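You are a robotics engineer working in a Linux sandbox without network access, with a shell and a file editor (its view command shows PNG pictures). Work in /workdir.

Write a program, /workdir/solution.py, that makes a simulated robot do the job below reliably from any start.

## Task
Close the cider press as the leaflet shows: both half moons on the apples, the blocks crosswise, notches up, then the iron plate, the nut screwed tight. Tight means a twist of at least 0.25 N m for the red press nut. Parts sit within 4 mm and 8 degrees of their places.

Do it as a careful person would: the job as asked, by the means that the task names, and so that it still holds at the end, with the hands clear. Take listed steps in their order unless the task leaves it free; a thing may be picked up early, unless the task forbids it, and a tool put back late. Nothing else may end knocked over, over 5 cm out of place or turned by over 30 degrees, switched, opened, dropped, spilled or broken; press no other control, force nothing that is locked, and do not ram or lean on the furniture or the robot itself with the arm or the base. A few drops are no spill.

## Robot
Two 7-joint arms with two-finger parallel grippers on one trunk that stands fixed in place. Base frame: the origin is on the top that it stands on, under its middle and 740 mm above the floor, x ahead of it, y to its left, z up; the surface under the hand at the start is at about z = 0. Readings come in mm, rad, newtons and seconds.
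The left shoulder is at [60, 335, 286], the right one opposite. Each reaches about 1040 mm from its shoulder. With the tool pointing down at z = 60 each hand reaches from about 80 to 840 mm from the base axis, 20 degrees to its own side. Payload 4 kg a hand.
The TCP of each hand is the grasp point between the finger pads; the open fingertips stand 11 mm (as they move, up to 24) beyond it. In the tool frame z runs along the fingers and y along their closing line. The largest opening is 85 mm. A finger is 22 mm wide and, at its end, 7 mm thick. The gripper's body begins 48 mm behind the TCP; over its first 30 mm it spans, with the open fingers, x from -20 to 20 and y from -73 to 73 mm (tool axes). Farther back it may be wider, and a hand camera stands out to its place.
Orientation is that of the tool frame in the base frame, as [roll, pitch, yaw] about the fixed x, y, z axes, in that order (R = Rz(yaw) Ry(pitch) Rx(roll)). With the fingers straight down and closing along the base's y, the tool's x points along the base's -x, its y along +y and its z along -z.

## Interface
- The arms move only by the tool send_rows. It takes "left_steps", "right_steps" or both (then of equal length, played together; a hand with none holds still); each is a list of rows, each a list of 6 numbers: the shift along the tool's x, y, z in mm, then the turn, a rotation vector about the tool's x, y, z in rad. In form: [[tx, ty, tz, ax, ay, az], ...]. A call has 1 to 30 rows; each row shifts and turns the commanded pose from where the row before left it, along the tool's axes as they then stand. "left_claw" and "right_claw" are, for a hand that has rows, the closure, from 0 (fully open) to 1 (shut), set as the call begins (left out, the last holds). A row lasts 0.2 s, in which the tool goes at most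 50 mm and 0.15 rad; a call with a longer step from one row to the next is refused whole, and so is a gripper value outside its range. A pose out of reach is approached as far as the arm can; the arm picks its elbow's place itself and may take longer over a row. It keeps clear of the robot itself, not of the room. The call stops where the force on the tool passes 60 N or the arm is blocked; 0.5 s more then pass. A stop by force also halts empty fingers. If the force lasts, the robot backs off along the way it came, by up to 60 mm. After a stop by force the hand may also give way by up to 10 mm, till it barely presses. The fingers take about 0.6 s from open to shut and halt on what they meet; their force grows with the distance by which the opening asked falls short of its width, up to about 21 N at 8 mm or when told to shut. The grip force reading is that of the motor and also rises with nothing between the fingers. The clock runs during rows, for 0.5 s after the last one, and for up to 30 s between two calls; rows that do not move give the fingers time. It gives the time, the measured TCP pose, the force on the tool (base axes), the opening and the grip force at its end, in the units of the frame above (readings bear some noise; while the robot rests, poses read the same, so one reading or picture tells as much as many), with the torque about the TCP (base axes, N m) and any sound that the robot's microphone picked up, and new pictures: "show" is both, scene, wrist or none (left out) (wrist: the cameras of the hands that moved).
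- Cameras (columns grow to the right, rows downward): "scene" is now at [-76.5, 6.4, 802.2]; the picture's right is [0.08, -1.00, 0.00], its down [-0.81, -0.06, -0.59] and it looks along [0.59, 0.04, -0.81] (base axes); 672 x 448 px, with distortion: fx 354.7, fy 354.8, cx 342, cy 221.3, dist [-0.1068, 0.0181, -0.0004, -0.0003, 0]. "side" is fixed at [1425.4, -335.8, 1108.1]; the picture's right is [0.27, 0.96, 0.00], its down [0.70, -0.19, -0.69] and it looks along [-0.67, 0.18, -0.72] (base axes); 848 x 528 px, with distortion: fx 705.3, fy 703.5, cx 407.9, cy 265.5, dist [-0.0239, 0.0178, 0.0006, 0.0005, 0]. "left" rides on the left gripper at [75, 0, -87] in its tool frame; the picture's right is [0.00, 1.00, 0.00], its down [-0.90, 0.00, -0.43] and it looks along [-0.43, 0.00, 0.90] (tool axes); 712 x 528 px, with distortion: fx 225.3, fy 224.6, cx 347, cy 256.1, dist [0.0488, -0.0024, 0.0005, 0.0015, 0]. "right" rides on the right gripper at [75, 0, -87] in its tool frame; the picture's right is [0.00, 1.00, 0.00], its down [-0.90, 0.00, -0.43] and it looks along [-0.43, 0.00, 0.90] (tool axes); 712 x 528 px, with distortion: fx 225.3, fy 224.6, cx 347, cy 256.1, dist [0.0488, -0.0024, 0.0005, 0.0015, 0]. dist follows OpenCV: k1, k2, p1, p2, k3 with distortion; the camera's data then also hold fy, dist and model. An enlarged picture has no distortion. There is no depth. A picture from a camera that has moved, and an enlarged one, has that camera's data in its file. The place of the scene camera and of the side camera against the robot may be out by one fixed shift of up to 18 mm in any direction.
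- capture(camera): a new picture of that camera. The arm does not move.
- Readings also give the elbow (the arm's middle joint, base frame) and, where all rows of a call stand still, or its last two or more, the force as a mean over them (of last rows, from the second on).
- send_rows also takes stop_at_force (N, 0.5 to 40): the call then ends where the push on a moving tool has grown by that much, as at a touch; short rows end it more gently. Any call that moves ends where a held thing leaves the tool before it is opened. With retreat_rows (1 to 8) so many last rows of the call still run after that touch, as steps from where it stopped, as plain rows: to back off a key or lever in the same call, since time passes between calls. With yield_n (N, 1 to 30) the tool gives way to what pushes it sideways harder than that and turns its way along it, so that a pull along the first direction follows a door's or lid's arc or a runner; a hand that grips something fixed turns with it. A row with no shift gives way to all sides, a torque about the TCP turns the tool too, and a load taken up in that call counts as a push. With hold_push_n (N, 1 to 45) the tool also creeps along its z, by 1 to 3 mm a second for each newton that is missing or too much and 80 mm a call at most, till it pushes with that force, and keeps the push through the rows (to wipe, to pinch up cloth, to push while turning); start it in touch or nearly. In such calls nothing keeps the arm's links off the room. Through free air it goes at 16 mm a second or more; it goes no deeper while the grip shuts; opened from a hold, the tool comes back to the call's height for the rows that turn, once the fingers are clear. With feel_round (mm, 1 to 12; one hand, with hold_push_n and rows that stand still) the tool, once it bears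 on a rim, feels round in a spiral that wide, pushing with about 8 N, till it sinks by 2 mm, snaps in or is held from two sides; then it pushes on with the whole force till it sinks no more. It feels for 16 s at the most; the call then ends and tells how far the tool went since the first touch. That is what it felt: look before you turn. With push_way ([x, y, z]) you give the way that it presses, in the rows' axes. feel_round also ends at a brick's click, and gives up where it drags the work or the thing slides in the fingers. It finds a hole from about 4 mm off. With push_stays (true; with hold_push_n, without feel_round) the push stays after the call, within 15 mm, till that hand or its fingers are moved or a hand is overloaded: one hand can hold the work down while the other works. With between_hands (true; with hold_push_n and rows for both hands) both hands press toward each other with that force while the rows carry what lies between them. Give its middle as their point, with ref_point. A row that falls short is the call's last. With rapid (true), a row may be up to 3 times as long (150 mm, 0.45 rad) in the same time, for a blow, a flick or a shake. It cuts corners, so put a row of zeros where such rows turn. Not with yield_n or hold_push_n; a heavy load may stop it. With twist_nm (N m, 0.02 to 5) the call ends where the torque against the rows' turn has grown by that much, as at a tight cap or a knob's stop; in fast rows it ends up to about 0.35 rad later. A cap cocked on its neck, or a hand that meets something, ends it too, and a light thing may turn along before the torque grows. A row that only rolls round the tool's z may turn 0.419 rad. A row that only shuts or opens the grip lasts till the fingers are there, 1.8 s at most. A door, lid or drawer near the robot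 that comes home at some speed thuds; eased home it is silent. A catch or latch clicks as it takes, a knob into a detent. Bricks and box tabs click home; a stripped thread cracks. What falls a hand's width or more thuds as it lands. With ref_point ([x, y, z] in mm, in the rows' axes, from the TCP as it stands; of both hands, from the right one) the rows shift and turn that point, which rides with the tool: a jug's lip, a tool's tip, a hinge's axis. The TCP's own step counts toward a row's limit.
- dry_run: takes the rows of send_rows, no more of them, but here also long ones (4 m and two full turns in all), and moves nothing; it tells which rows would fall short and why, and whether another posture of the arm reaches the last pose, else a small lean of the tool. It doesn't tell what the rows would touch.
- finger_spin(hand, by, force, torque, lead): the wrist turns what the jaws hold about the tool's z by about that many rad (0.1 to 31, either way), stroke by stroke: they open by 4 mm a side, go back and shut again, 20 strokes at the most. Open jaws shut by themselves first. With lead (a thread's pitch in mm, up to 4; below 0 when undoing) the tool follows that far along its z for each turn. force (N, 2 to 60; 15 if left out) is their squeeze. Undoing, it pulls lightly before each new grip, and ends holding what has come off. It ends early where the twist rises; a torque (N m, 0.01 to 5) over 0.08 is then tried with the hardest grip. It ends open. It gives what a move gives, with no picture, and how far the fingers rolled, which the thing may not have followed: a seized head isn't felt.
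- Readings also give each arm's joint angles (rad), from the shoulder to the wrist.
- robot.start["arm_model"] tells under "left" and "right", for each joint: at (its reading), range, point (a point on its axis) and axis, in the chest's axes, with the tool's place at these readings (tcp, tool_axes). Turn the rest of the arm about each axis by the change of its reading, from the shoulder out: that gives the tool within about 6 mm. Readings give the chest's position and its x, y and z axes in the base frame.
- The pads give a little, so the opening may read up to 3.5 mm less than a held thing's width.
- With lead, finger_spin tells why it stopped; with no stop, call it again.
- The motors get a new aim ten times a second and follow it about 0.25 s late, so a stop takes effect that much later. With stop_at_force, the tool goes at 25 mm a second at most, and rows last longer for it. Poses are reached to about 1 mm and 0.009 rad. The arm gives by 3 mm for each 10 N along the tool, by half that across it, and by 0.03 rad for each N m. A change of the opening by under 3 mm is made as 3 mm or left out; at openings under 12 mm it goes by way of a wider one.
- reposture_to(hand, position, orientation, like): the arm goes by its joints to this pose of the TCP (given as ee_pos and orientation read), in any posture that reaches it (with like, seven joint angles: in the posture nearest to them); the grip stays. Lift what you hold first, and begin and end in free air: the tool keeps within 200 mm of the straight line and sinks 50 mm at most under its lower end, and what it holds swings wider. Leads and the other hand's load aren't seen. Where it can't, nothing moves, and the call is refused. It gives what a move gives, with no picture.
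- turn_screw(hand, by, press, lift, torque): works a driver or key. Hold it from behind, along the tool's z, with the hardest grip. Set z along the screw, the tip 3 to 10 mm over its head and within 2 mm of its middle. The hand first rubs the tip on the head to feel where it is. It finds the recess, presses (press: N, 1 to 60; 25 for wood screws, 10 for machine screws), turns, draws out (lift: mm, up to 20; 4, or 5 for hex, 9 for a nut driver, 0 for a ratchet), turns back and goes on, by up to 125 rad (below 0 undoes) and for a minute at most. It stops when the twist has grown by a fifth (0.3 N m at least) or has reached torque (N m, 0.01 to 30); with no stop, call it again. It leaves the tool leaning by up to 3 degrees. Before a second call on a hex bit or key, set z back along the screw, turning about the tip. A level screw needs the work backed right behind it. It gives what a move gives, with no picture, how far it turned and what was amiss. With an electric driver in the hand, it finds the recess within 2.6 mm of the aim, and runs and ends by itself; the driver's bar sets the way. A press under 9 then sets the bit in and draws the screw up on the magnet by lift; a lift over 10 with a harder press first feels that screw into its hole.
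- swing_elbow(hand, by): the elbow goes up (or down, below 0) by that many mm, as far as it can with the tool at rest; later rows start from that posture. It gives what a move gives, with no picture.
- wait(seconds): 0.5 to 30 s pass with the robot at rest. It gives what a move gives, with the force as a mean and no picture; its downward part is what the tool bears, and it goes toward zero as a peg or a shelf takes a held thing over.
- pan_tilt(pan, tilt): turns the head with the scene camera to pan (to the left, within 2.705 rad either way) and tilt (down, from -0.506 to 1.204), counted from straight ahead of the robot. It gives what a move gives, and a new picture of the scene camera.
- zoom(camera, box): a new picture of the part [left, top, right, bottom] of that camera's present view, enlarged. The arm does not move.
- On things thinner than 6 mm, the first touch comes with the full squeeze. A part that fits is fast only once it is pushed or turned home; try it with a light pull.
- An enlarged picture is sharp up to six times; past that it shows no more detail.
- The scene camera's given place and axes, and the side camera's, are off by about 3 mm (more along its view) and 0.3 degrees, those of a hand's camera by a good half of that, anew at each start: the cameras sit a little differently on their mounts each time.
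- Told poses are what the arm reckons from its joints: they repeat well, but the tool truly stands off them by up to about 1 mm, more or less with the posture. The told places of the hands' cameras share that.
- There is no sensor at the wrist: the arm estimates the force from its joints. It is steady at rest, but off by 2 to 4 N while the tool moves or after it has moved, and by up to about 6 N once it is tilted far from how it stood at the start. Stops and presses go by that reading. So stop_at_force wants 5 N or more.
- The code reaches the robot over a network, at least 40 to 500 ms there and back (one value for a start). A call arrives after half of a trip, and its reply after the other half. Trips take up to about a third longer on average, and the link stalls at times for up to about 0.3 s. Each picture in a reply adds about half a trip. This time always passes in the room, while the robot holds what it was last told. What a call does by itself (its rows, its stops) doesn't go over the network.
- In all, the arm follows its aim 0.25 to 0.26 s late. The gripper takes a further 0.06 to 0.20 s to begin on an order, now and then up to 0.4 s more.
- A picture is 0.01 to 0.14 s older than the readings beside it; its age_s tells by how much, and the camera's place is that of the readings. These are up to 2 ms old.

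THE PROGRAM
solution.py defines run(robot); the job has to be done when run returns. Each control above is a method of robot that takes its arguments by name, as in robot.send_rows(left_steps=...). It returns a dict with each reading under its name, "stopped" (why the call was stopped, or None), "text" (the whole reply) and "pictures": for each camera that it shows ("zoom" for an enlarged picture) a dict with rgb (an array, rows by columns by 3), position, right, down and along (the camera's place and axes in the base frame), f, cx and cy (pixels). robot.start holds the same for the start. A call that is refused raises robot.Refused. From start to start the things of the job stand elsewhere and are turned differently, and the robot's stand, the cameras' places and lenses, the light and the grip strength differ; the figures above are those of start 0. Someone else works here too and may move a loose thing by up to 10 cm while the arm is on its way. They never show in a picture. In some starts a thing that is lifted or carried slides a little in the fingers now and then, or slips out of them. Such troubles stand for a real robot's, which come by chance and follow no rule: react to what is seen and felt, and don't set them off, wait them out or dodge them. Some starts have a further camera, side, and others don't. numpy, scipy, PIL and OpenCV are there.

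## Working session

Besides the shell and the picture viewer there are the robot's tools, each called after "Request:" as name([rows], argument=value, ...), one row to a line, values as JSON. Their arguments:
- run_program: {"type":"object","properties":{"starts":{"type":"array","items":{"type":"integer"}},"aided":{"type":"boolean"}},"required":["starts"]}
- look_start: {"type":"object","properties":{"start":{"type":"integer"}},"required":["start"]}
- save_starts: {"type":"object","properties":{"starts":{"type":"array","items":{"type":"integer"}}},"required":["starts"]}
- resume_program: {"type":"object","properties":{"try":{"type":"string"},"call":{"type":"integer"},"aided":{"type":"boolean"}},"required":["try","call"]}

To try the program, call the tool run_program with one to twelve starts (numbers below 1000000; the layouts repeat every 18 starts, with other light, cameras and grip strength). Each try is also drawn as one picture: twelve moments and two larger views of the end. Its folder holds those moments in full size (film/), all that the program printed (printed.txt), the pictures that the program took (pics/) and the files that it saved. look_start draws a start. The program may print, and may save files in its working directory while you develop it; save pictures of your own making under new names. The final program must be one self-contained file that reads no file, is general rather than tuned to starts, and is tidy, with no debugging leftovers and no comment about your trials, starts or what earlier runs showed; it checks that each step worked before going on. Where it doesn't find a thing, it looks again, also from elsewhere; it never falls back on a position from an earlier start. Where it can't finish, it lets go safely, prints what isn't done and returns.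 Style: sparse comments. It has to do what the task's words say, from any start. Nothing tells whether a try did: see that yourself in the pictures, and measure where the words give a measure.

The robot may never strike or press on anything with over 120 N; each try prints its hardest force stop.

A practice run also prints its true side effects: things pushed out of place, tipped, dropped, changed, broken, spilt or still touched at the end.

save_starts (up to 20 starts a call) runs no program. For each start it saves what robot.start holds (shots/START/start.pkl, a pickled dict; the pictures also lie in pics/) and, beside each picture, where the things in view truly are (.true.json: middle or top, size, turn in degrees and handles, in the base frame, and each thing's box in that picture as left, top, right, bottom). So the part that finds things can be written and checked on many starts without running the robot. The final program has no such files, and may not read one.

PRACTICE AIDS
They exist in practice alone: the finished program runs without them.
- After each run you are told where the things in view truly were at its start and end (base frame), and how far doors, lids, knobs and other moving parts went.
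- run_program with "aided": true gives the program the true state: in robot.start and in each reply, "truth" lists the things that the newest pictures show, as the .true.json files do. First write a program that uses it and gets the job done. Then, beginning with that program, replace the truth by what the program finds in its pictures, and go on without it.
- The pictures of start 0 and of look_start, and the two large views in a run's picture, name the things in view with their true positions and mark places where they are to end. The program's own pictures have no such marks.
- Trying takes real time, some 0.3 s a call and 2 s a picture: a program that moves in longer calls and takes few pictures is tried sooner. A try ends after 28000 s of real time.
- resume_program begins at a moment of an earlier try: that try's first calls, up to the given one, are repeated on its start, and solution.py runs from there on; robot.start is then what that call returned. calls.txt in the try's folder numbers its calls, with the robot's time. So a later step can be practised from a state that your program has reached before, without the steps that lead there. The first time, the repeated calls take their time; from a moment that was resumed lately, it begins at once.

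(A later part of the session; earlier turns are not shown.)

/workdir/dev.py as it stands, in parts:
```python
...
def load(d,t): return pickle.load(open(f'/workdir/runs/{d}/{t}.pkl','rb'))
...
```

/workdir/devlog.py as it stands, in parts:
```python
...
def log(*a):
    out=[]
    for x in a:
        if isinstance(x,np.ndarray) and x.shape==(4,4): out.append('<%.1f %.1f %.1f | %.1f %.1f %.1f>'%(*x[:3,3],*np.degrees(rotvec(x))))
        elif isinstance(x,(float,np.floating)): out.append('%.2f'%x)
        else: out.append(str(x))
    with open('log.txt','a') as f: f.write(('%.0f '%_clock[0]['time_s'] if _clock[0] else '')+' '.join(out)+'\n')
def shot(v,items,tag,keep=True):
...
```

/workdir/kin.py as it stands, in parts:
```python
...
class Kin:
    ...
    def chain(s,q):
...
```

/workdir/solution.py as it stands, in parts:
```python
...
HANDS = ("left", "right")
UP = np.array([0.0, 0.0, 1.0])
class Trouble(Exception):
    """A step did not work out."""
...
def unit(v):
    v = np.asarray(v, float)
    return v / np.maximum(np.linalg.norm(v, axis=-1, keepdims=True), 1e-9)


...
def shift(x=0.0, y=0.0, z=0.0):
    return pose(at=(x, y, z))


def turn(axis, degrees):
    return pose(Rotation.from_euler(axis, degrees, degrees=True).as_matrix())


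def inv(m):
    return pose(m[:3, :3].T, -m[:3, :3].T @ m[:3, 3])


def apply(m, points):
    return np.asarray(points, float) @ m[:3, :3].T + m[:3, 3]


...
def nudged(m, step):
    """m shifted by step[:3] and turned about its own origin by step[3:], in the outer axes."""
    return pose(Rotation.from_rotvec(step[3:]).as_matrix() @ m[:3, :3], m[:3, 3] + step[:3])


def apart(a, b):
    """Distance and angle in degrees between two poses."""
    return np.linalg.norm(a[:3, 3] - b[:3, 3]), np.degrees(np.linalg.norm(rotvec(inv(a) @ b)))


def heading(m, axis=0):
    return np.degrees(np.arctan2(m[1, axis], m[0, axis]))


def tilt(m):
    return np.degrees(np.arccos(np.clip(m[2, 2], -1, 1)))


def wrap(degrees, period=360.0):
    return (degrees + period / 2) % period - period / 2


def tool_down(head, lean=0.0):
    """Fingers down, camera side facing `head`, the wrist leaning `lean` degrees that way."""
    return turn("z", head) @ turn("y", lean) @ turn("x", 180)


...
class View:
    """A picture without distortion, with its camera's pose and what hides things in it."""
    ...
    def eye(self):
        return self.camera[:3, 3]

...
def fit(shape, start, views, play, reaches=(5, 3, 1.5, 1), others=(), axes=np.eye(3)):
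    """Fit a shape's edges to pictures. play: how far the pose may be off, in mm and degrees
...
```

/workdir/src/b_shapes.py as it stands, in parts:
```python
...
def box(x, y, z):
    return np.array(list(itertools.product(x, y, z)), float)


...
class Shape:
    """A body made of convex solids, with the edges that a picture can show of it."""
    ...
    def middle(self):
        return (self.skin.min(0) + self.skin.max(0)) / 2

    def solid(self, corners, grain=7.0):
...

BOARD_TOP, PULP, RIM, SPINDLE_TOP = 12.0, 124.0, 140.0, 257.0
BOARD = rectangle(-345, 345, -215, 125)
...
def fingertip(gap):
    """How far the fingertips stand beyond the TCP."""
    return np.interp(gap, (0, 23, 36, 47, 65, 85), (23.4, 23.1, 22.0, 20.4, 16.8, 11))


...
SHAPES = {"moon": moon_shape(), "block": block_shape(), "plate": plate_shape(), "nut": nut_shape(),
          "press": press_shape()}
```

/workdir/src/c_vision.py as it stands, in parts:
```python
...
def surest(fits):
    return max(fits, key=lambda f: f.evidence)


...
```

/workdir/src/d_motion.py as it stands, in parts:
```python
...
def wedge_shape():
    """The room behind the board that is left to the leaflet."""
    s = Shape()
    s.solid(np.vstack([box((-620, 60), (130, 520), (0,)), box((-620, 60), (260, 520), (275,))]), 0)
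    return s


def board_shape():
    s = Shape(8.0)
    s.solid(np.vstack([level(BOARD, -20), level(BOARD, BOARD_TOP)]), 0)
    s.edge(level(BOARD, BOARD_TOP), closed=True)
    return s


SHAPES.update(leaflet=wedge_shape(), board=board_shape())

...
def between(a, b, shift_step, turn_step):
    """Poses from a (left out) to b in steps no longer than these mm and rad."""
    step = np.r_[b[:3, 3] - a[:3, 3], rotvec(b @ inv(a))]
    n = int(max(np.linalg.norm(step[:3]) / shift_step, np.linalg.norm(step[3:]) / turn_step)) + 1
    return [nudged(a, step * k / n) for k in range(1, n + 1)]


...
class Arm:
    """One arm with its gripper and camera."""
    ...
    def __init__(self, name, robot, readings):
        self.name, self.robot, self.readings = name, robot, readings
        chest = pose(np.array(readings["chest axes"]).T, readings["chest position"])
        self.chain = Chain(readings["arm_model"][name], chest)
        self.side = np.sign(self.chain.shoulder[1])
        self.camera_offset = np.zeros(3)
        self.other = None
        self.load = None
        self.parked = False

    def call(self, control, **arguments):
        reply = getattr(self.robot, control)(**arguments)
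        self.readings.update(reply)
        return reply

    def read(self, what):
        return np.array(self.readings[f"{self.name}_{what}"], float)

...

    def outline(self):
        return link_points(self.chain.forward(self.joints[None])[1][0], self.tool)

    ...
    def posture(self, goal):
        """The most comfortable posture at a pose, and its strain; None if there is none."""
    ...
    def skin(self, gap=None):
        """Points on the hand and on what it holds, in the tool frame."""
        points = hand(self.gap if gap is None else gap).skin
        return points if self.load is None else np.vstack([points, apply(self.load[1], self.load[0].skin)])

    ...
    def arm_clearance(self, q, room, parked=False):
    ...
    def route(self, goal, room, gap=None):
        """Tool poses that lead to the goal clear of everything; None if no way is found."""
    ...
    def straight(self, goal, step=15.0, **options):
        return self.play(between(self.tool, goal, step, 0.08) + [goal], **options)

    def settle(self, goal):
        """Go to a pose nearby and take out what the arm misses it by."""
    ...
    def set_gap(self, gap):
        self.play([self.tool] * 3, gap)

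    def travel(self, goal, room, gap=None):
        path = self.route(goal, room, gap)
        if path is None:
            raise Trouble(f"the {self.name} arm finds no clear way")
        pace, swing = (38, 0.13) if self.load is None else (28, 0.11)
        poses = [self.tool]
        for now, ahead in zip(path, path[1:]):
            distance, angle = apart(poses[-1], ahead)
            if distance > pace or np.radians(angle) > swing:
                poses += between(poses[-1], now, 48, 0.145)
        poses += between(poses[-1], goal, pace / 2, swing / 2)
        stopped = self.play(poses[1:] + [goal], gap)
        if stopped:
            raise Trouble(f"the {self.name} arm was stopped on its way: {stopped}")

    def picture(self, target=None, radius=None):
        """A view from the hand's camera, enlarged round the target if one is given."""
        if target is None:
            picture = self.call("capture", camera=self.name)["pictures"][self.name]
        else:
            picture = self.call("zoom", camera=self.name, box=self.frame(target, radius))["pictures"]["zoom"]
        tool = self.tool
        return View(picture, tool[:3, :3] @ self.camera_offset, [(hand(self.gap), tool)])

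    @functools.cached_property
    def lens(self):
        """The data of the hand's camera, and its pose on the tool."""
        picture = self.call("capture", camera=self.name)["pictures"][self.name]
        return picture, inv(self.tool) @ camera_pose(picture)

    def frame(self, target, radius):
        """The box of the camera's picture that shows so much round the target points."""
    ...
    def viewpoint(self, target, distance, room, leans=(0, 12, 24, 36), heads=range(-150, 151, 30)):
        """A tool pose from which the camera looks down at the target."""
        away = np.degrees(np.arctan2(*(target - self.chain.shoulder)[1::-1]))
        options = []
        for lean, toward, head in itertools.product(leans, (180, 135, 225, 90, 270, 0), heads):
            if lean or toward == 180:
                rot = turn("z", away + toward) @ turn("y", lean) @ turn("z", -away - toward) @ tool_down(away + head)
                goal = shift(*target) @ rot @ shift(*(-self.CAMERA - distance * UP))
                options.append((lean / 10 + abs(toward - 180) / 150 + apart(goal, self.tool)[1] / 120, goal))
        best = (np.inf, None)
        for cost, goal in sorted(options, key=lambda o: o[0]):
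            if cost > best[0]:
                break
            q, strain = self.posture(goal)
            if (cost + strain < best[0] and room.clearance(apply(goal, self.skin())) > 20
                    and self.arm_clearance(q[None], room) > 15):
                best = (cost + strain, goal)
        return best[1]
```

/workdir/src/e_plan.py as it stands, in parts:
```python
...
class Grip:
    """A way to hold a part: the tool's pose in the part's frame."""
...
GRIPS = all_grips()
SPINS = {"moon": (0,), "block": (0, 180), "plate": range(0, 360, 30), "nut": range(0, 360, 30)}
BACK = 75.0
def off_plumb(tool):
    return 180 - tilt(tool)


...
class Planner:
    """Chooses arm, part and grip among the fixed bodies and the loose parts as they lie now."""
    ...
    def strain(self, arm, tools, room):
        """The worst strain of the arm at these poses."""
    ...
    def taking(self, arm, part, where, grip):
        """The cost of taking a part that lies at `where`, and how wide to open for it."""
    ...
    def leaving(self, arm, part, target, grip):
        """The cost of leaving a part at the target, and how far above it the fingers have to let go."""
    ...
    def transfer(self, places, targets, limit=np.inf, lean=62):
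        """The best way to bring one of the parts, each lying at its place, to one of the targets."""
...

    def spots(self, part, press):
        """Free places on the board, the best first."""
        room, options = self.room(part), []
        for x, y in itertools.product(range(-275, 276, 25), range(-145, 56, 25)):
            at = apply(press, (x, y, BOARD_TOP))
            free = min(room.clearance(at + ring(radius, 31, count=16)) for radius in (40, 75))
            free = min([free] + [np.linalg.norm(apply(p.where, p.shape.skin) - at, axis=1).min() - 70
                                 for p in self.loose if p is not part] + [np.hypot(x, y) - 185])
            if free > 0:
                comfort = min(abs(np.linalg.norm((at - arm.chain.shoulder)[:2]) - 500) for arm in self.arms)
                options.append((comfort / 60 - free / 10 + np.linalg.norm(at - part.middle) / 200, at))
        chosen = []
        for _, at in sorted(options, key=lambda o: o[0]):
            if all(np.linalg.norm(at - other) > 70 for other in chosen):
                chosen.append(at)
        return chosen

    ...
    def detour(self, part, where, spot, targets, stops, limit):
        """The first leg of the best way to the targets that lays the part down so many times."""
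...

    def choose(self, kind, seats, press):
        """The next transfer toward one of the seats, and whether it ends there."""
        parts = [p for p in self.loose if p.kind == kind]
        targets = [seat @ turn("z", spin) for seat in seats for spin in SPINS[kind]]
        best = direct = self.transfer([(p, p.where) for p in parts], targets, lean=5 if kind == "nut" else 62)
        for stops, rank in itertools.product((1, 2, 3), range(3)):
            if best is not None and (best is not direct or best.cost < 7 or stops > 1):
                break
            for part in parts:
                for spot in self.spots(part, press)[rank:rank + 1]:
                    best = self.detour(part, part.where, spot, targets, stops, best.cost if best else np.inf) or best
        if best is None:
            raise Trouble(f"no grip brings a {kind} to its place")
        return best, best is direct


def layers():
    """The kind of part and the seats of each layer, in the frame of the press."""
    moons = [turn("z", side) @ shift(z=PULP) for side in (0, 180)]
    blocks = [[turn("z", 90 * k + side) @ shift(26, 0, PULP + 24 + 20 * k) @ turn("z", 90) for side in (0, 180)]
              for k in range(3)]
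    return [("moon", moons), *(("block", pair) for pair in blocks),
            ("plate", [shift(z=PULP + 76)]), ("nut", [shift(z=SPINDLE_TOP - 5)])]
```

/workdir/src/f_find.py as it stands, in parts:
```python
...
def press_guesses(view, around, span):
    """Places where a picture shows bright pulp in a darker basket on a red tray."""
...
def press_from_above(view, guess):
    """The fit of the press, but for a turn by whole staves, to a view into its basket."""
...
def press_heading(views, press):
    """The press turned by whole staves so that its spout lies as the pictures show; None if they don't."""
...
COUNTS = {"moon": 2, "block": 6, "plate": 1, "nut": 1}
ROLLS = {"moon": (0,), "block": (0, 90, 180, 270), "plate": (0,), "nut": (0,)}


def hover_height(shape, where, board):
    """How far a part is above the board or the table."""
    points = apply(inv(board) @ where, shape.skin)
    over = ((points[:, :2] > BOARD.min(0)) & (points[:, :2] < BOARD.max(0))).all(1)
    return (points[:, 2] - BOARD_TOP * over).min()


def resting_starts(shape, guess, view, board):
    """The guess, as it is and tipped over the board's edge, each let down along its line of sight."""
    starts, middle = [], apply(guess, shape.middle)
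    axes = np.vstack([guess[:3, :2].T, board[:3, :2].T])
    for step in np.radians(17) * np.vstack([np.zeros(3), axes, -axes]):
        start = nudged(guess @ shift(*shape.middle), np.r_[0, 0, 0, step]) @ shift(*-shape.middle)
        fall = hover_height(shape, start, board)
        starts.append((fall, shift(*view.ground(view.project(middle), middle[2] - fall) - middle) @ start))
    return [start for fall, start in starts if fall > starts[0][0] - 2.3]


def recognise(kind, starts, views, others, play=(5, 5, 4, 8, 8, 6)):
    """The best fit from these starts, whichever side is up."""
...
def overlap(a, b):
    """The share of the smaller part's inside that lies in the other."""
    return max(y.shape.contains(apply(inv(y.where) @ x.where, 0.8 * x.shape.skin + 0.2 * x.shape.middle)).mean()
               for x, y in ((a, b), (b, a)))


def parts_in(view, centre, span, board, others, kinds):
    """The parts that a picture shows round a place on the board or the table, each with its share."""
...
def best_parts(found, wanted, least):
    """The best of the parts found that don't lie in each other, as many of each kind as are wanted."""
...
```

```bash
cd /workdir && python3 - <<'E'
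s=open('src/d_motion.py').read()
s=s.replace('''        return points if self.load is None else np.vstack([points, apply(self.load[1], self.load[0].skin)])''','''        if self.grip is None:
            return points
        return np.vstack([points, apply(inv(self.grip.tool), SHAPES[self.grip.kind].skin)])''')
s=s.replace("        self.load = None\n","        self.grip = None\n").replace("if self.load is None else (28, 0.11)","if self.grip is None else (28, 0.11)")
s=s.replace('''SHAPES.update(leaflet=wedge_shape(), board=board_shape())''','''def unknown_shape():
    """The room that the things of the job may take up before they have been found."""
    s = Shape()
    s.solid(box((150, 1200), (-900, 900), (0, 275)), 0)
    return s


SHAPES.update(leaflet=wedge_shape(), board=board_shape(), unknown=unknown_shape())''')
a=s.index("    def travel("); b=s.index("    def picture(")
s=s[:a]+'''    def travel(self, goal, room, gap=None):
        path = self.route(goal, room, gap)
        if path is None:
            raise Trouble(f"the {self.name} arm finds no clear way")
        pace, swing = (38, 0.13) if self.grip is None else (28, 0.11)
        poses = [self.tool]
        for now, ahead in zip(path, path[1:]):
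            distance, angle = apart(poses[-1], ahead)
            if distance > pace or np.radians(angle) > swing:
                poses += between(poses[-1], now, 48, 0.145)
        poses += between(poses[-1], goal, pace / 2, swing / 2)
        stopped = self.play(poses[1:] + [goal], gap)
        log('    travel', self.name, len(poses), stopped, np.array(apart(self.tool, goal)), 'dq', self.joints - self.posture(goal)[0])
        if stopped or max(apart(self.tool, goal)) > 8:
            raise Trouble(f"the {self.name} arm did not arrive: {stopped}")

    def unwind(self):
        """Bring a twisted arm back to its easy posture, high above everything."""
        q, _ = self.posture(self.tool)
        if q is not None and np.abs(q - self.joints)[:5].max() > 1.0:
            goal = shift(z=max(0, 420 - self.tool[2, 3])) @ self.tool
            q, _ = self.posture(goal)
            if q is not None and not self.straight(goal, 30):
                try:
                    self.call("reposture_to", hand=self.name, position=goal[:3, 3].tolist(), like=q.tolist(),
                              orientation=Rotation.from_matrix(goal[:3, :3]).as_euler("xyz").tolist())
                    log('    unwound', self.name, self.joints - q)
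                except self.robot.Refused as refusal:
                    print(f"The {self.name} arm keeps its posture: {refusal}")

'''+s[b:]
open('src/d_motion.py','w').write(s)

s=open('src/b_shapes.py').read()
s=s.replace("BOARD_TOP, PULP, RIM, SPINDLE_TOP = 12.0, 124.0, 140.0, 257.0","BOARD_TOP, PULP, RIM, THREAD, SPINDLE_TOP = 12.0, 123.7, 140.0, 236.5, 257.0")
open('src/b_shapes.py','w').write(s)

s=open('src/e_plan.py').read()
s=s.replace('("nut", [shift(z=SPINDLE_TOP - 5)])]','("nut", [shift(z=THREAD)])]')
a=s.index("    def choose("); b=s.index("def layers")
s=s[:a]+'''    def choose(self, parts, seats, board):
        """The next transfer of one of the parts toward one of the seats, and whether it ends there."""
        kind = parts[0].kind
        targets = [seat @ turn("z", spin) for seat in seats for spin in SPINS[kind]]
        best = direct = self.transfer([(p, p.where) for p in parts], targets, lean=5 if kind == "nut" else 62)
        for stops, rank in itertools.product((1, 2, 3), range(3)):
            if best is not None and (best is not direct or best.cost < 7 or stops > 1):
                break
            for part in parts:
                for spot in self.spots(part, board)[rank:rank + 1]:
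                    best = self.detour(part, part.where, spot, targets, stops, best.cost if best else np.inf) or best
        if best is None:
            raise Trouble(f"no grip brings a {kind} to its place")
        return best, best is direct

    def asides(self, part, board):
        """Lists of poses on the board for a part that is in the way, upright ones first."""
        lies = [[np.eye(4)]] + [[turn("x", roll) for roll in ROLLS[part.kind][1:]]] * (part.kind == "block")
        return [self.rests(part, spot, lie) for lie in lies for spot in self.spots(part, board)[:3]]


'''+s[b:]
s=s.replace("def spots(self, part, press):","def spots(self, part, board):").replace("at = apply(press, (x, y, BOARD_TOP))","at = apply(board, (x, y, BOARD_TOP))")
s=s.replace('''SPINS = {''','''ROLLS = {"moon": (0,), "block": (0, 90, 180, 270), "plate": (0,), "nut": (0,)}
SPINS = {''')
open('src/e_plan.py','w').write(s)
s=open('src/f_find.py').read()
s=s.replace('''ROLLS = {"moon": (0,), "block": (0, 90, 180, 270), "plate": (0,), "nut": (0,)}\n''','')
open('src/f_find.py','w').write(s)
E
cat > src/g_job.py <<'E'
# ---------------------------------------------------------------- the job

class Changed(Trouble):
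    """A part lies otherwise than was thought, and is now known better."""


class Bench:
    """What is known about the things on the table, and the looking that keeps it true."""

    def __init__(self, robot):
        readings = dict(robot.start)
        self.robot = robot
        self.arms = [Arm(name, robot, readings) for name in HANDS]
        self.arms[0].other, self.arms[1].other = self.arms[::-1]
        self.press = self.board = None
        self.loose, self.stack = [], []

    def planner(self):
        if self.board is None:
            return Planner(self.arms, [(SHAPES["unknown"], np.eye(4))], [])
        fixed = [(SHAPES["press"], self.press), (SHAPES["board"], self.board), (SHAPES["leaflet"], self.board)]
        return Planner(self.arms, fixed + [p.body for p in self.stack], self.loose)

    def room(self, without=None):
        return self.planner().room(without)

    def bodies(self, without=None):
        return [(SHAPES["press"], self.press)] + [p.body for p in self.stack + self.loose if p is not without]

    def on_press(self, where):
        return np.hypot(*(where - self.press)[:2, 3]) < 110 and where[2, 3] > 90

    def park(self, arm):
        if not arm.parked:
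            arm.travel(shift(400, arm.side * 560, 420) @ tool_down(0), self.room())
            arm.unwind()
            arm.parked = True

    def use(self, arm):
        self.park(arm.other)
        arm.parked = False

    def go_over(self, arms, target, distance, **choices):
        """Bring the camera of the first of these arms that can over the target. Returns that arm."""
        for arm in arms:
            goal = arm.viewpoint(target, distance, self.room(), **choices)
            if goal is not None:
                self.use(arm)
                arm.travel(goal, self.room())
                return arm
        return None

    def nearest_arms(self, target):
        return sorted(self.arms, key=lambda arm: np.linalg.norm(arm.chain.shoulder - target))

    # -- the press

    def press_sightings(self):
        """Places where the press may stand, seen from the head and then from the hands."""
        views = itertools.chain(
            (View(self.arms[0].call("pan_tilt", pan=pan, tilt=0.9)["pictures"]["scene"]) for pan in (0.1, 0.6, -0.5)),
            (arm.picture() for y in (250, -200, 0) for target in [np.array([500.0, y, RIM])]
             for arm in [self.go_over(self.nearest_arms(target), target, 400)] if arm))
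        for view in views:
            yield from (place for place, score in press_guesses(view, (500, 0), 600) if score > 0.06)

    def find_press(self):
        for place in itertools.chain([] if self.press is None else [self.press[:3, 3]], self.press_sightings()):
            top = place * (1, 1, 0) + RIM * UP
            arm = self.go_over(self.nearest_arms(top), top, 290)
            if arm is not None:
                view = arm.picture(top, 190)
                seen = press_from_above(view, place)
                log('press', place, seen.share, seen.where); shot(view, [(SHAPES['press'], seen.where)], 'press')
                where = press_heading([view], seen.where) if seen.share > 0.35 else None
                if where is not None:
                    self.move_press(shift(*where[:2, 3]) @ turn("z", heading(where)))
                    return
        raise Trouble("the press was not found")

    def move_press(self, where):
        if self.board is None:
            self.board = where
        for part in self.stack + [p for p in self.loose if self.on_press(p.where)]:
            part.where = where @ inv(self.press) @ part.where
        self.press = where

    def fit_press(self, view, play, others=()):
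        return fit(SHAPES["press"], self.press, [view], (play, play, play, 0.1, 0.1, 1),
                   (1.5 * play, play, 1.5, 1), [p.body for p in self.stack] + list(others))

    def anchor(self, view, others=()):
        """Take the press to stand where this picture shows it."""
        seen = self.fit_press(view, 2.5, others)
        log('  press', seen.share, inv(self.press) @ seen.where)
        if seen.share < 0.3:
            shot(view, [(SHAPES['press'], seen.where)], 'nopress')
            raise Trouble("the press is not where it was")
        self.move_press(shift(*seen.where[:3, 3]) @ turn("z", heading(seen.where)))

    def calibrate(self, arm):
        """Find how the hand's camera sits on its mount from views of the press with the hand turned."""
        rows, sides = [np.c_[np.zeros((3, 2)), 0.1 * np.eye(3)]], [np.zeros(3)]
        top = apply(self.press, RIM * UP)
        for heads in ((0, 20, -20), (110, 130, 90), (-110, -130, -90)):
            if self.go_over([arm], top, 240, heads=heads):
                seen = self.fit_press(arm.picture(top, 100), 5)
                log('  calib', seen.share, inv(self.press) @ seen.where)
                if seen.share > 0.4:
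                    rows.append(np.c_[np.eye(3)[:, :2], -arm.tool[:3, :3]])
                    sides.append(seen.where[:3, 3])
        if len(rows) > 1:
            solution = np.linalg.lstsq(np.vstack(rows), np.concatenate(sides), rcond=None)[0]
            log('  offset', arm.name, solution, np.vstack(rows) @ solution - np.concatenate(sides))
            arm.camera_offset = arm.camera_offset + solution[2:]
            self.move_press(shift(*solution[:2]) @ turn("z", heading(self.press)))
        arm.calibrated = True

    # -- the loose parts

    def scan(self, x, y, arms):
        """Look at the board round a place in its frame. Returns the parts found, with their shares."""
        target = apply(self.board, (x, y, 20))
        for arm in arms:
            if not arm.calibrated:
                self.calibrate(arm)
            if self.go_over([arm], target, 470):
                break
        else:
            return []
        found, others = [], [(SHAPES["press"], self.press)] + [p.body for p in self.stack]
        for centre in itertools.product((x - 115, x + 115), (y - 115, y + 115)):
            view = arm.picture(apply(self.board, (*centre, 20)), 185)
            new = parts_in(view, centre, 180, self.board, others, self.wanted())
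            shot(view, [p.body for _, p in new], 'tile')
            found += new
        return found

    def wanted(self):
        counts = {kind: n - sum(p.kind == kind for p in self.stack) for kind, n in COUNTS.items()}
        return {kind: n for kind, n in counts.items() if n}

    def survey(self):
        """Find all parts that are not yet on the press, from more places as long as one is missing."""
        wanted, found = self.wanted(), []
        rounds = ([(230, -70), (-230, -70)], [(0, -200), (-330, -170), (330, -170)], [(-330, 40), (330, 40)])
        for places in rounds:
            for x, y in sorted(places, key=lambda at: self.nearest_arms(apply(self.board, (*at, 0)))[0].parked):
                found += self.scan(x, y, self.nearest_arms(apply(self.board, (x, y, 0))))
            parts = best_parts(found, wanted, 0.4)
            if len(parts) == sum(wanted.values()):
                break
        self.loose = best_parts(found, wanted, 0.33)
        log('survey', [(p.kind[0], round(s, 2)) for s, p in sorted(found, key=lambda f: -f[0]) if p in self.loose],
            'rest', [(p.kind[0], round(s, 2)) for s, p in found if all(overlap(p, q) < 0.1 for q in self.loose)])

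    def locate(self, arm, part):
        """Measure a part and its neighbours from close by."""
        view = arm.picture(part.middle, 85)
        starts = [part.where]
        if not self.on_press(part.where):
            starts += resting_starts(part.shape, levelled(part), view, self.board)
        seen = recognise(part.kind, starts, [view], self.bodies(part), (5, 5, 3, 5, 5, 6))
        log('  locate', seen.share, inv(part.where) @ seen.where, 'gap %.1f' % hover_height(part.shape, seen.where, self.board)); shot(view, [(part.shape, seen.where)], 'locate')
        if seen.share < 0.35:
            raise Trouble(f"the {part.kind} is not where it was")
        distance, angle = apart(part.where @ shift(*part.shape.middle), seen.where @ shift(*part.shape.middle))
        part.where = seen.where
        if distance > 8 or angle > 8:
            raise Changed


class Job(Bench):
    """The handling of the parts."""

    def __init__(self, robot):
        super().__init__(robot)
        self.held = None
        self.tight = False

    def inspect_hold(self, arm, part, view):
        """Take the grip to be as the picture shows it."""
        tool, grip = arm.tool, arm.grip
        pads = tool @ shift(z=fingertip(grip.width) - 6)
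        for swings in ((0,), (-12, 12, -25, 25, -40, 40, -60, 60)):
            seen = surest(fit(part.shape, pads @ turn("y", swing) @ inv(pads) @ tool @ inv(grip.tool), [view],
                              (5, 1, 5, 2, 8, 2), (8, 4, 2.5, 1.5, 1), self.bodies(part), tool[:3, :3]) for swing in swings)
            if seen.share > 0.45:
                break
        log('  hold', seen.share, inv(tool) @ seen.where @ grip.tool, 'gap', arm.gap); shot(view, [(part.shape, seen.where)], 'hold')
        if seen.share < 0.3:
            raise Trouble(f"the {part.kind} does not sit in the fingers as expected")
        part.where = seen.where
        arm.grip = Grip(part.kind, inv(seen.where) @ tool, grip.width)

    def take(self, plan):
        arm, part, grip = plan.arm, plan.part, plan.grip
        self.use(arm)
        arm.travel(part.where @ grip.tool @ shift(z=-BACK), self.room(), plan.opening)
        self.locate(arm, part)
        cost, opening = self.planner().taking(arm, part, part.where, grip)
        if not np.isfinite(cost):
            raise Changed
        tool = part.where @ grip.tool
        stopped = (arm.straight(tool @ shift(z=-BACK), gap=opening) or arm.settle(tool @ shift(z=-32))
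                   or arm.straight(tool, 5, stop_at_force=10))
        log('  at', stopped, inv(tool) @ arm.tool, arm.read('contact_force'))
        if not stopped:
            arm.set_gap(0)
        log('  shut', arm.gap, arm.read('grip_force'), arm.read('contact_force'))
        if stopped or not arm.holds(grip):
            arm.set_gap(opening)
            arm.straight(arm.tool @ shift(z=-BACK))
            raise Trouble(f"the fingers did not get the {part.kind}")
        arm.grip, self.held = grip, part
        rise = SPINDLE_TOP + 14 - part.where[2, 3] if part.kind in ("plate", "nut") and self.on_press(part.where) else 40
        stopped = arm.straight(shift(z=rise) @ tool, 10)
        if stopped:
            raise Trouble(f"the {part.kind} did not come up: {stopped}")
        self.inspect_hold(arm, part, arm.picture(apply(arm.tool @ inv(grip.tool), part.shape.middle), 80))

    def lower(self, arm, part, target, high):
        """From the pose `high` of the part, ease it down onto the target and let go."""
        cost, drop = self.planner().leaving(arm, part, target, arm.grip)
        if not np.isfinite(cost):
            raise Trouble(f"the {part.kind} has slid too far in the fingers")
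        goal = shift(z=drop) @ target @ arm.grip.tool
        stopped = arm.settle(high @ arm.grip.tool) or arm.straight(goal, 4, stop_at_force=8)
        log('  down', drop, stopped, inv(goal) @ arm.tool, arm.read('contact_force'))
        if not arm.holds(arm.grip):
            raise Trouble(f"the {part.kind} slipped out")
        if stopped and arm.tool[2, 3] > goal[2, 3] + 3:
            arm.straight(high @ arm.grip.tool)
            raise Trouble(f"the {part.kind} met something on its way down")
        self.let_go(arm)
        part.where = target

    def let_go(self, arm):
        arm.set_gap(arm.grip.width + 8)
        arm.grip = self.held = None
        back = arm.tool @ shift(z=-25)
        arm.play(between(arm.tool, back, 8, 0.1) + between(back, shift(z=45) @ back, 15, 0.1) + [shift(z=45) @ back])

    def lay_down(self, arm, part, target):
        high = shift(z=35) @ target
        arm.travel(high @ arm.grip.tool, self.room(part))
        self.inspect_hold(arm, part, arm.picture(apply(high, part.shape.middle), 80))
        self.lower(arm, part, target, high)

    def fitted(self, seat):
        """A block's seat in the base frame, moved to where the parts under it leave room."""
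        seat = self.press @ seat
        below = self.stack[2 * (len(self.stack) // 2 - 1):][:2]
        marks = [apply(inv(seat) @ p.where, [(x, 30 * (p.kind == "moon"), 0) for x in (-26, 26)]) for p in below]
        a, b = (m[np.abs(m[:, 1]).argmin()] for m in marks)
        slope = (b[1] - a[1]) / (b[0] - a[0])
        return seat @ shift(y=a[1] - slope * a[0]) @ turn("z", np.degrees(slope))

    def set_on_press(self, arm, part, seat):
        """Put the held part on a seat, which is given in the frame of the press."""
        def poses():
            target = self.fitted(seat) if part.kind == "block" else self.press @ seat
            top = shift(z=SPINDLE_TOP + 14 - apply(target, part.shape.skin)[:, 2].min()) @ target
            if part.kind in ("plate", "nut"):
                return target, top, [top]
            high = shift(z=32) @ target
            outward = shift(*10 * unit((apply(target, part.shape.middle) - self.press[:3, 3]) * (1, 1, 0)))
            return target, high, [outward @ top, outward @ high]

        for k in range(len(poses()[2])):
            station = poses()[2][k]
            arm.travel(station @ arm.grip.tool, self.room(part))
            view = arm.picture([apply(station, part.shape.middle), apply(self.press, RIM * UP)], 85)
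            self.inspect_hold(arm, part, view)
            self.anchor(view, [part.body])
        self.lower(arm, part, *poses()[:2])

    def misfit(self, part, seat):
        """Whether a part lies too far from a seat."""
        off = inv(self.press @ seat) @ part.where
        way = apply(off, part.shape.middle) - part.shape.middle
        spin = {"moon": wrap(heading(off)), "block": wrap(heading(off), 180)}.get(part.kind, 0)
        low, high = (-13, 4) if part.kind == "nut" else (-2.5, 1.8)
        return np.hypot(*way[:2]) > 3 or not low < way[2] < high or tilt(off) > 3 or abs(spin) > 5

    def confirm(self, arm, part, seat):
        """Measure the part just put on the press; it joins the stack if it lies on its seat."""
        view = arm.picture([part.middle, apply(self.press, RIM * UP)], 85)
        self.anchor(view, [part.body])
        seen = recognise(part.kind, [part.where], [view], self.bodies(part), (3, 3, 2.5, 3, 3, 4))
        shot(view, [(part.shape, seen.where), (SHAPES['press'], self.press)], 'placed')
        log('  PLACED', seen.share, inv(self.press @ seat) @ seen.where)
        if seen.share < 0.35:
            raise Trouble(f"the {part.kind} does not lie where it was put")
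        part.where = seen.where
        if self.misfit(part, seat):
            raise Changed
        part.seat = seat
        self.loose.remove(part)
        self.stack.append(part)

    def open_seats(self):
        """The kind of part that comes next and its free seats; None if all are taken."""
        for kind, seats in layers():
            free = [s for s in seats if all(p.kind != kind or self.misfit(p, s) for p in self.stack)]
            if free:
                return kind, free
        return None

    def move_part(self, kind, seats):
        """Bring one part nearer to its seat."""
        strays = sorted((p for p in self.loose if self.on_press(p.where)), key=lambda p: -p.middle[2])
        planner = self.planner()
        if strays and (len(strays) > 1 or strays[0].kind != kind):
            plans = (planner.transfer([(p, p.where)], rests) for p in strays for rests in planner.asides(p, self.board))
            plan, direct = next(filter(None, plans), None), False
            if plan is None:
                raise Trouble("a part that is in the way can't be taken off the press")
        else:
            parts = strays or [p for p in self.loose if p.kind == kind]
            if not parts:
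                raise Trouble(f"a {kind} is missing")
            plan, direct = planner.choose(parts, [self.press @ seat for seat in seats], self.board)
        seat = inv(self.press) @ plan.target
        log(kind.upper(), plan.arm.name, direct, 'cost', plan.cost, 'area', plan.grip.area, plan.part.middle, 'lean %.0f/%.0f' % (off_plumb(plan.part.where @ plan.grip.tool), off_plumb(plan.target @ plan.grip.tool)))
        self.take(plan)
        if direct:
            self.set_on_press(plan.arm, plan.part, seat)
            self.confirm(plan.arm, plan.part, seat)
        else:
            self.lay_down(plan.arm, plan.part, plan.target)

    # -- the nut

    def wrench(self, arm, nut):
        """The tool pose on the nut's hub from which half a turn comes easiest, and its strain."""
        options = []
        for head in heading(nut.where) - 28 + np.array([0, 180]):
            tool = shift(*nut.where[:3, 3] + (7 + fingertip(36)) * UP) @ tool_down(head)
            (start, strain), (end, more) = arm.posture(tool), arm.posture(tool @ turn("z", 180))
            if start is not None and end is not None and end[6] > start[6]:
                options.append((strain + more, tool))
        return min(options, key=lambda o: o[0], default=(np.inf, None))

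    def measure_nut(self, arm, nut):
        view = arm.picture(nut.middle, 65)
        seen = surest(fit(nut.shape, nut.where @ turn("z", spin), [view], (2, 2, 2, 1, 1, 8), others=self.bodies(nut))
                      for spin in range(-90, 90, 12))
        log('  nut', seen.share, inv(self.press) @ seen.where)
        if seen.share < 0.35:
            shot(view, [(nut.shape, seen.where)], 'nonut')
            raise Trouble("the nut is not where it was")
        nut.where = shift(*seen.where[:3, 3]) @ turn("z", heading(seen.where))

    def twist(self, arm, degrees, rows, **options):
        steps = [[0, 0, 0, 0, 0, float(np.radians(degrees) / rows)]] * rows + [[0] * 6] * 2
        return arm.call("send_rows", **{arm.name + "_steps": steps}, **options)["stopped"]

    def tighten(self):
        """Screw the nut down in half turns until it holds the twist asked."""
        plate, nut = self.stack[-2:]
        arm = min(self.arms, key=lambda a: self.wrench(a, nut)[0] + a.parked)
        self.use(arm)
        idle = []
        for stroke in range(30):
            tool = self.wrench(arm, nut)[1]
            if tool is None:
                raise Trouble("no arm can turn the nut")
            above = shift(z=30) @ tool
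            if stroke:
                spin = wrap(heading(arm.tool) - heading(above) + 180) - 180
                self.twist(arm, spin, 9)
            else:
                arm.travel(shift(z=25) @ above, self.room(), 52)
            self.measure_nut(arm, nut)
            tool = shift(*nut.where[:3, 3] + (7 + fingertip(36)) * UP) @ tool_down(heading(tool) + wrap(heading(nut.where) - 28 - heading(tool), 180))
            idle.append(arm.read("wrist_torque")[2])
            if arm.settle(shift(z=24) @ tool) or arm.straight(tool, 5, stop_at_force=10):
                raise Trouble("the fingers did not get round the nut")
            arm.set_gap(0)
            before = heading(arm.tool)
            stopped = self.twist(arm, 180, 22, hold_push_n=5, twist_nm=TWIST)
            play = nut.where[2, 3] - apply(plate.where, 26 * UP)[2]
            log('  stroke', stroke, stopped, 'play', play, arm.read('wrist_torque'), arm.read('contact_force'), arm.gap, arm.joints)
            if stopped and play < 2.5:
                self.tight = self.holds_twist(arm, np.mean(idle))
            nut.where = nut.where @ turn("z", heading(arm.tool) - before)
            arm.set_gap(52)
            arm.straight(shift(z=32) @ arm.tool, 11)
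            if self.tight:
                self.measure_nut(arm, nut)
                return
        raise Trouble("the nut does not come tight")

    def holds_twist(self, arm, idle):
        """Turn on by small steps until the twist, read at rest, shows the nut to be tight."""
        twists = []
        for _ in range(12):
            self.twist(arm, 1.5, 1)
            twists.append(arm.read("wrist_torque")[2] - idle)
            log('  twist', twists[-1], idle)
            if len(twists) > 1 and min(twists[-2:]) > TWIST - 0.1:
                return True
        return False

    # -- the whole

    def free_hands(self):
        """Put down what is held, and open empty fingers."""
        for arm in self.arms:
            if arm.grip is not None and arm.holds(arm.grip):
                part, planner = self.held, self.planner()
                for rests in planner.asides(part, self.board):
                    cost, rest = min(((planner.leaving(arm, part, rest, arm.grip)[0] + off_plumb(rest @ arm.grip.tool) / 20, rest)
                                      for rest in rests), key=lambda o: o[0])
                    if np.isfinite(cost):
                        self.lay_down(arm, part, rest)
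                        break
            if arm.grip is not None and not arm.holds(arm.grip):
                self.loose.remove(self.held)
                arm.grip = self.held = None

    def work(self):
        for arm in self.arms:
            arm.unwind()
        lost = True
        for _ in range(45):
            try:
                self.free_hands()
                if lost:
                    if self.press is None:
                        for arm in self.arms:
                            self.park(arm)
                    self.find_press()
                    self.survey()
                    lost = False
                if self.tight:
                    return
                seats = self.open_seats()
                if seats is None:
                    self.tighten()
                else:
                    self.move_part(*seats)
            except Changed:
                log('CHANGED')
            except Trouble as trouble:
                log('TROUBLE', trouble)
                print(f"Looking again: {trouble}")
                lost = True
                self.troubles += 1
                if self.troubles > 5:
                    return


TWIST = 0.5


def run(robot):
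    job = Job(robot)
    job.troubles = 0; _clock[0] = job.arms[0].readings
    job.work()
    for arm in job.arms:
        job.park(arm)
    log('END', job.tight, len(job.stack))
    print("done" if job.tight else "NOT DONE")
E
python3 - <<'E'
s=open('/workdir/src/d_motion.py').read()
s=s.replace("        self.parked = False\n","        self.parked = self.calibrated = False\n")
s=s.replace('''    def outline(self):''','''    def holds(self, grip):
        return -4.5 < self.gap - grip.width < 2.5

    def outline(self):''')
s=s.replace("and self.arm_clearance(q[None], room) > 15):","and self.arm_clearance(q[None], room, parked=True) > 15):")
open('/workdir/src/d_motion.py','w').write(s)
s=open('/workdir/src/f_find.py').read()
s=s.replace('''def resting_starts(''','''def levelled(part):
    """The part's pose with its steepest axis set upright."""
    axis = max(np.vstack([part.where[:3, :3].T, -part.where[:3, :3].T]), key=lambda a: a[2])
    step = unit(np.cross(axis, UP)) * np.arccos(min(axis[2], 1))
    return nudged(part.where @ shift(*part.shape.middle), np.r_[0, 0, 0, step]) @ shift(*-part.shape.middle)


def resting_starts(''')
open('/workdir/src/f_find.py','w').write(s)
E
echo > none.py; cat > mk <<'E'
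#!/bin/bash
cd /workdir; cat src/[a-y]_*.py devlog.py ${1:-none.py} > solution.py
E
./mk
```

```text
(no output)
```

Request:
run_program(starts=[3])

```text
start 3: the program ran to its end; ended at 210 s after 108 calls; force stops 0; side effects: none; picture: runs/014_start3/film.png
truly, at the start (base frame, mm): cider press middle [508.0, -106.0, 135.0], turned 135.0 degrees; half moon plate middle [546.0, 81.0, 28.0], turned 135.0 degrees; half moon plate middle [429.0, 198.0, 28.0], turned 135.0 degrees; oak block middle [732.0, -49.0, 24.0], turned -52.0 degrees; oak block middle [710.0, -123.0, 24.0], turned 135.0 degrees; oak block middle [671.0, -162.0, 24.0], turned 135.0 degrees; oak block middle [636.0, -270.0, 24.0], turned -97.0 degrees; oak block middle [708.0, -336.0, 24.0], turned 20.0 degrees; oak block middle [769.0, -183.0, 24.0], turned -127.0 degrees; iron pressure plate middle [421.0, 45.0, 25.0], turned 127.0 degrees; red press nut middle [305.0, 168.0, 24.0], turned -12.0 degrees
truly, at the end (base frame, mm): cider press middle [508.0, -106.0, 135.0], turned 135.0 degrees; half moon plate middle [290.0, 17.0, 28.0], turned -89.0 degrees; half moon plate middle [476.0, -138.0, 138.0], turned 134.0 degrees; oak block middle [732.0, -49.0, 24.0], turned -52.0 degrees; oak block middle [710.0, -123.0, 24.0], turned 135.0 degrees; oak block middle [671.0, -162.0, 24.0], turned 135.0 degrees; oak block middle [636.0, -270.0, 24.0], turned -97.0 degrees; oak block middle [708.0, -336.0, 24.0], turned 20.0 degrees; oak block middle [769.0, -183.0, 24.0], turned -127.0 degrees; iron pressure plate middle [421.0, 45.0, 25.0], turned 127.0 degrees; red press nut middle [305.0, 168.0, 24.0], turned -12.0 degrees; leaflet middle [479.0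, -465.0, 133.0], turned 142.0 degrees
Looking again: the moon does not sit in the fingers as expected
Looking again: the moon does not sit in the fingers as expected
Looking again: the moon does not sit in the fingers as expected
Looking again: the moon does not sit in the fingers as expected
Looking again: the moon does not sit in the fingers as expected
Looking again: the fingers did not get the moon
NOT DONE
```

```bash
cd /workdir && grep -v "travel" $(ls -d runs/*|tail -1)/log.txt | cut -c1-200 | head -150
```

```text
5     unwound right [ 0.   -0.01  0.02  0.   -0.01 -0.    0.01]
26 press [ 497. -108.    0.] 0.62 <500.9 -110.4 -1.3 | -0.0 0.0 9.0>
28   calib 0.75 <0.1 0.7 -1.0 | 0.0 -0.0 0.0>
32   calib 0.72 <-3.3 2.3 -0.7 | 0.0 -0.0 0.0>
40   calib 0.73 <-2.9 -2.0 -0.8 | 0.0 -0.0 0.0>
40   offset right [ 502.31 -112.23    1.67    1.64   -0.87] [ 0.17  0.16 -0.09  0.12  0.02  0.18 -0.03 -0.09 -0.14 -0.08  0.06 -0.03]
60   calib 0.76 <1.4 3.7 -0.1 | 0.0 -0.0 -0.1>
63   calib 0.76 <-1.2 3.5 -0.1 | 0.0 -0.0 -0.1>
70   calib 0.77 <1.4 0.3 -0.1 | -0.0 0.0 -0.1>
70   offset left [ 500.87 -113.46    1.64   -1.3    -0.08] [ 0.16 -0.13 -0.01  0.11 -0.1  -0.01 -0.12  0.03 -0.01  0.01  0.07  0.02]
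72 survey [('p', np.float64(0.64)), ('b', np.float64(0.61)), ('b', np.float64(0.57)), ('b', np.float64(0.57)), ('b', np.float64(0.57)), ('b', np.float64(0.56)), ('n', np.float64(0.53)), ('m', np.float
72 MOON left True cost 0.88 area 352 [428.82 196.99  29.06] lean 2/0
82   locate 0.50 <0.7 0.2 -0.8 | 1.7 0.5 0.0> gap 1.7
88   at None <0.9 0.1 0.3 | -0.2 0.2 0.1> [ 0.5 -0.4  0.5]
89   shut 25.20 31.7 [ 0.3 -0.3  0.6]
91   hold 0.51 <-0.5 0.4 -0.2 | 0.3 -0.4 -0.1> gap 25.20
99   hold 0.48 <0.2 -0.2 0.4 | 0.1 0.0 0.1> gap 24.80
99   press 0.72 <0.2 -0.3 -0.2 | 0.0 0.0 -0.1>
102   hold 0.51 <-0.2 -0.2 -0.5 | -0.8 0.3 -0.3> gap 24.80
102   press 0.68 <-0.3 -0.1 0.6 | -0.0 0.0 -0.0>
107   down 0.50 None <0.5 -0.4 -0.0 | -0.3 -0.1 0.3> [ 0.  -0.4  1. ]
111   press 0.71 <0.1 0.1 -0.3 | -0.0 0.0 0.0>
111   PLACED 0.50 <-0.6 -0.3 0.6 | 0.2 0.6 -0.4>
111 MOON left True cost 0.88 area 352 [546.76  79.54  26.24] lean 2/0
115   locate 0.51 <1.4 0.6 1.4 | 2.4 0.1 0.2> gap 1.2
122   at None <0.3 -0.3 -0.3 | 0.1 0.2 -0.0> [ 0.4 -0.4  1.4]
124   shut 24.80 32.1 [-0.3 -0.2  1.6]
125   hold 0.52 <-0.1 0.3 -0.1 | 0.4 0.1 -0.0> gap 24.80
136   hold 0.22 <8.5 -0.3 -2.5 | -0.2 -19.8 0.2> gap 24.80
136 TROUBLE the moon does not sit in the fingers as expected
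142   hold 0.22 <10.1 -0.6 0.2 | -0.4 -16.8 -0.1> gap 24.80
142 TROUBLE the moon does not sit in the fingers as expected
144   hold 0.20 <9.2 -0.5 0.0 | -0.2 -15.5 -0.0> gap 24.80
144 TROUBLE the moon does not sit in the fingers as expected
146   hold 0.23 <8.9 -0.4 0.2 | -0.1 -14.6 -0.1> gap 24.80
146 TROUBLE the moon does not sit in the fingers as expected
148   hold 0.21 <10.9 -0.3 -0.3 | -0.2 -17.7 -0.1> gap 24.80
148 TROUBLE the moon does not sit in the fingers as expected
149   hold 0.45 <0.1 -0.6 0.9 | -0.0 0.9 -0.0> gap 24.80
153   down 0.50 None <0.0 0.8 -1.1 | 0.0 -0.1 0.0> [0.9 1.3 2.3]
169 press [ 501.05 -113.21    0.15] 0.66 <502.4 -112.3 -1.3 | -0.0 -0.0 8.9>
185 survey [('p', np.float64(0.65)), ('b', np.float64(0.62)), ('b', np.float64(0.61)), ('b', np.float64(0.59)), ('b', np.float64(0.58)), ('b', np.float64(0.53)), ('m', np.float64(0.53)), ('b', np.floa
185 MOON left True cost 0.88 area 352 [267.59  45.59  28.25] lean 3/0
194   locate 0.50 <-0.0 0.9 -0.6 | 2.0 -0.1 -0.2> gap 1.0
201   at stopped in row 7 (left hand): the force on the tool changed by as much as was asked; the commanded pose now lies on the row's line, as far along as the tool got <0.2 -1.1 -12.3 | 0.4 -0.4 -0.
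201   shut 48.00 0.1 [ 0.4 -0.8  2.1]
204 TROUBLE the fingers did not get the moon
210 END False 1
```

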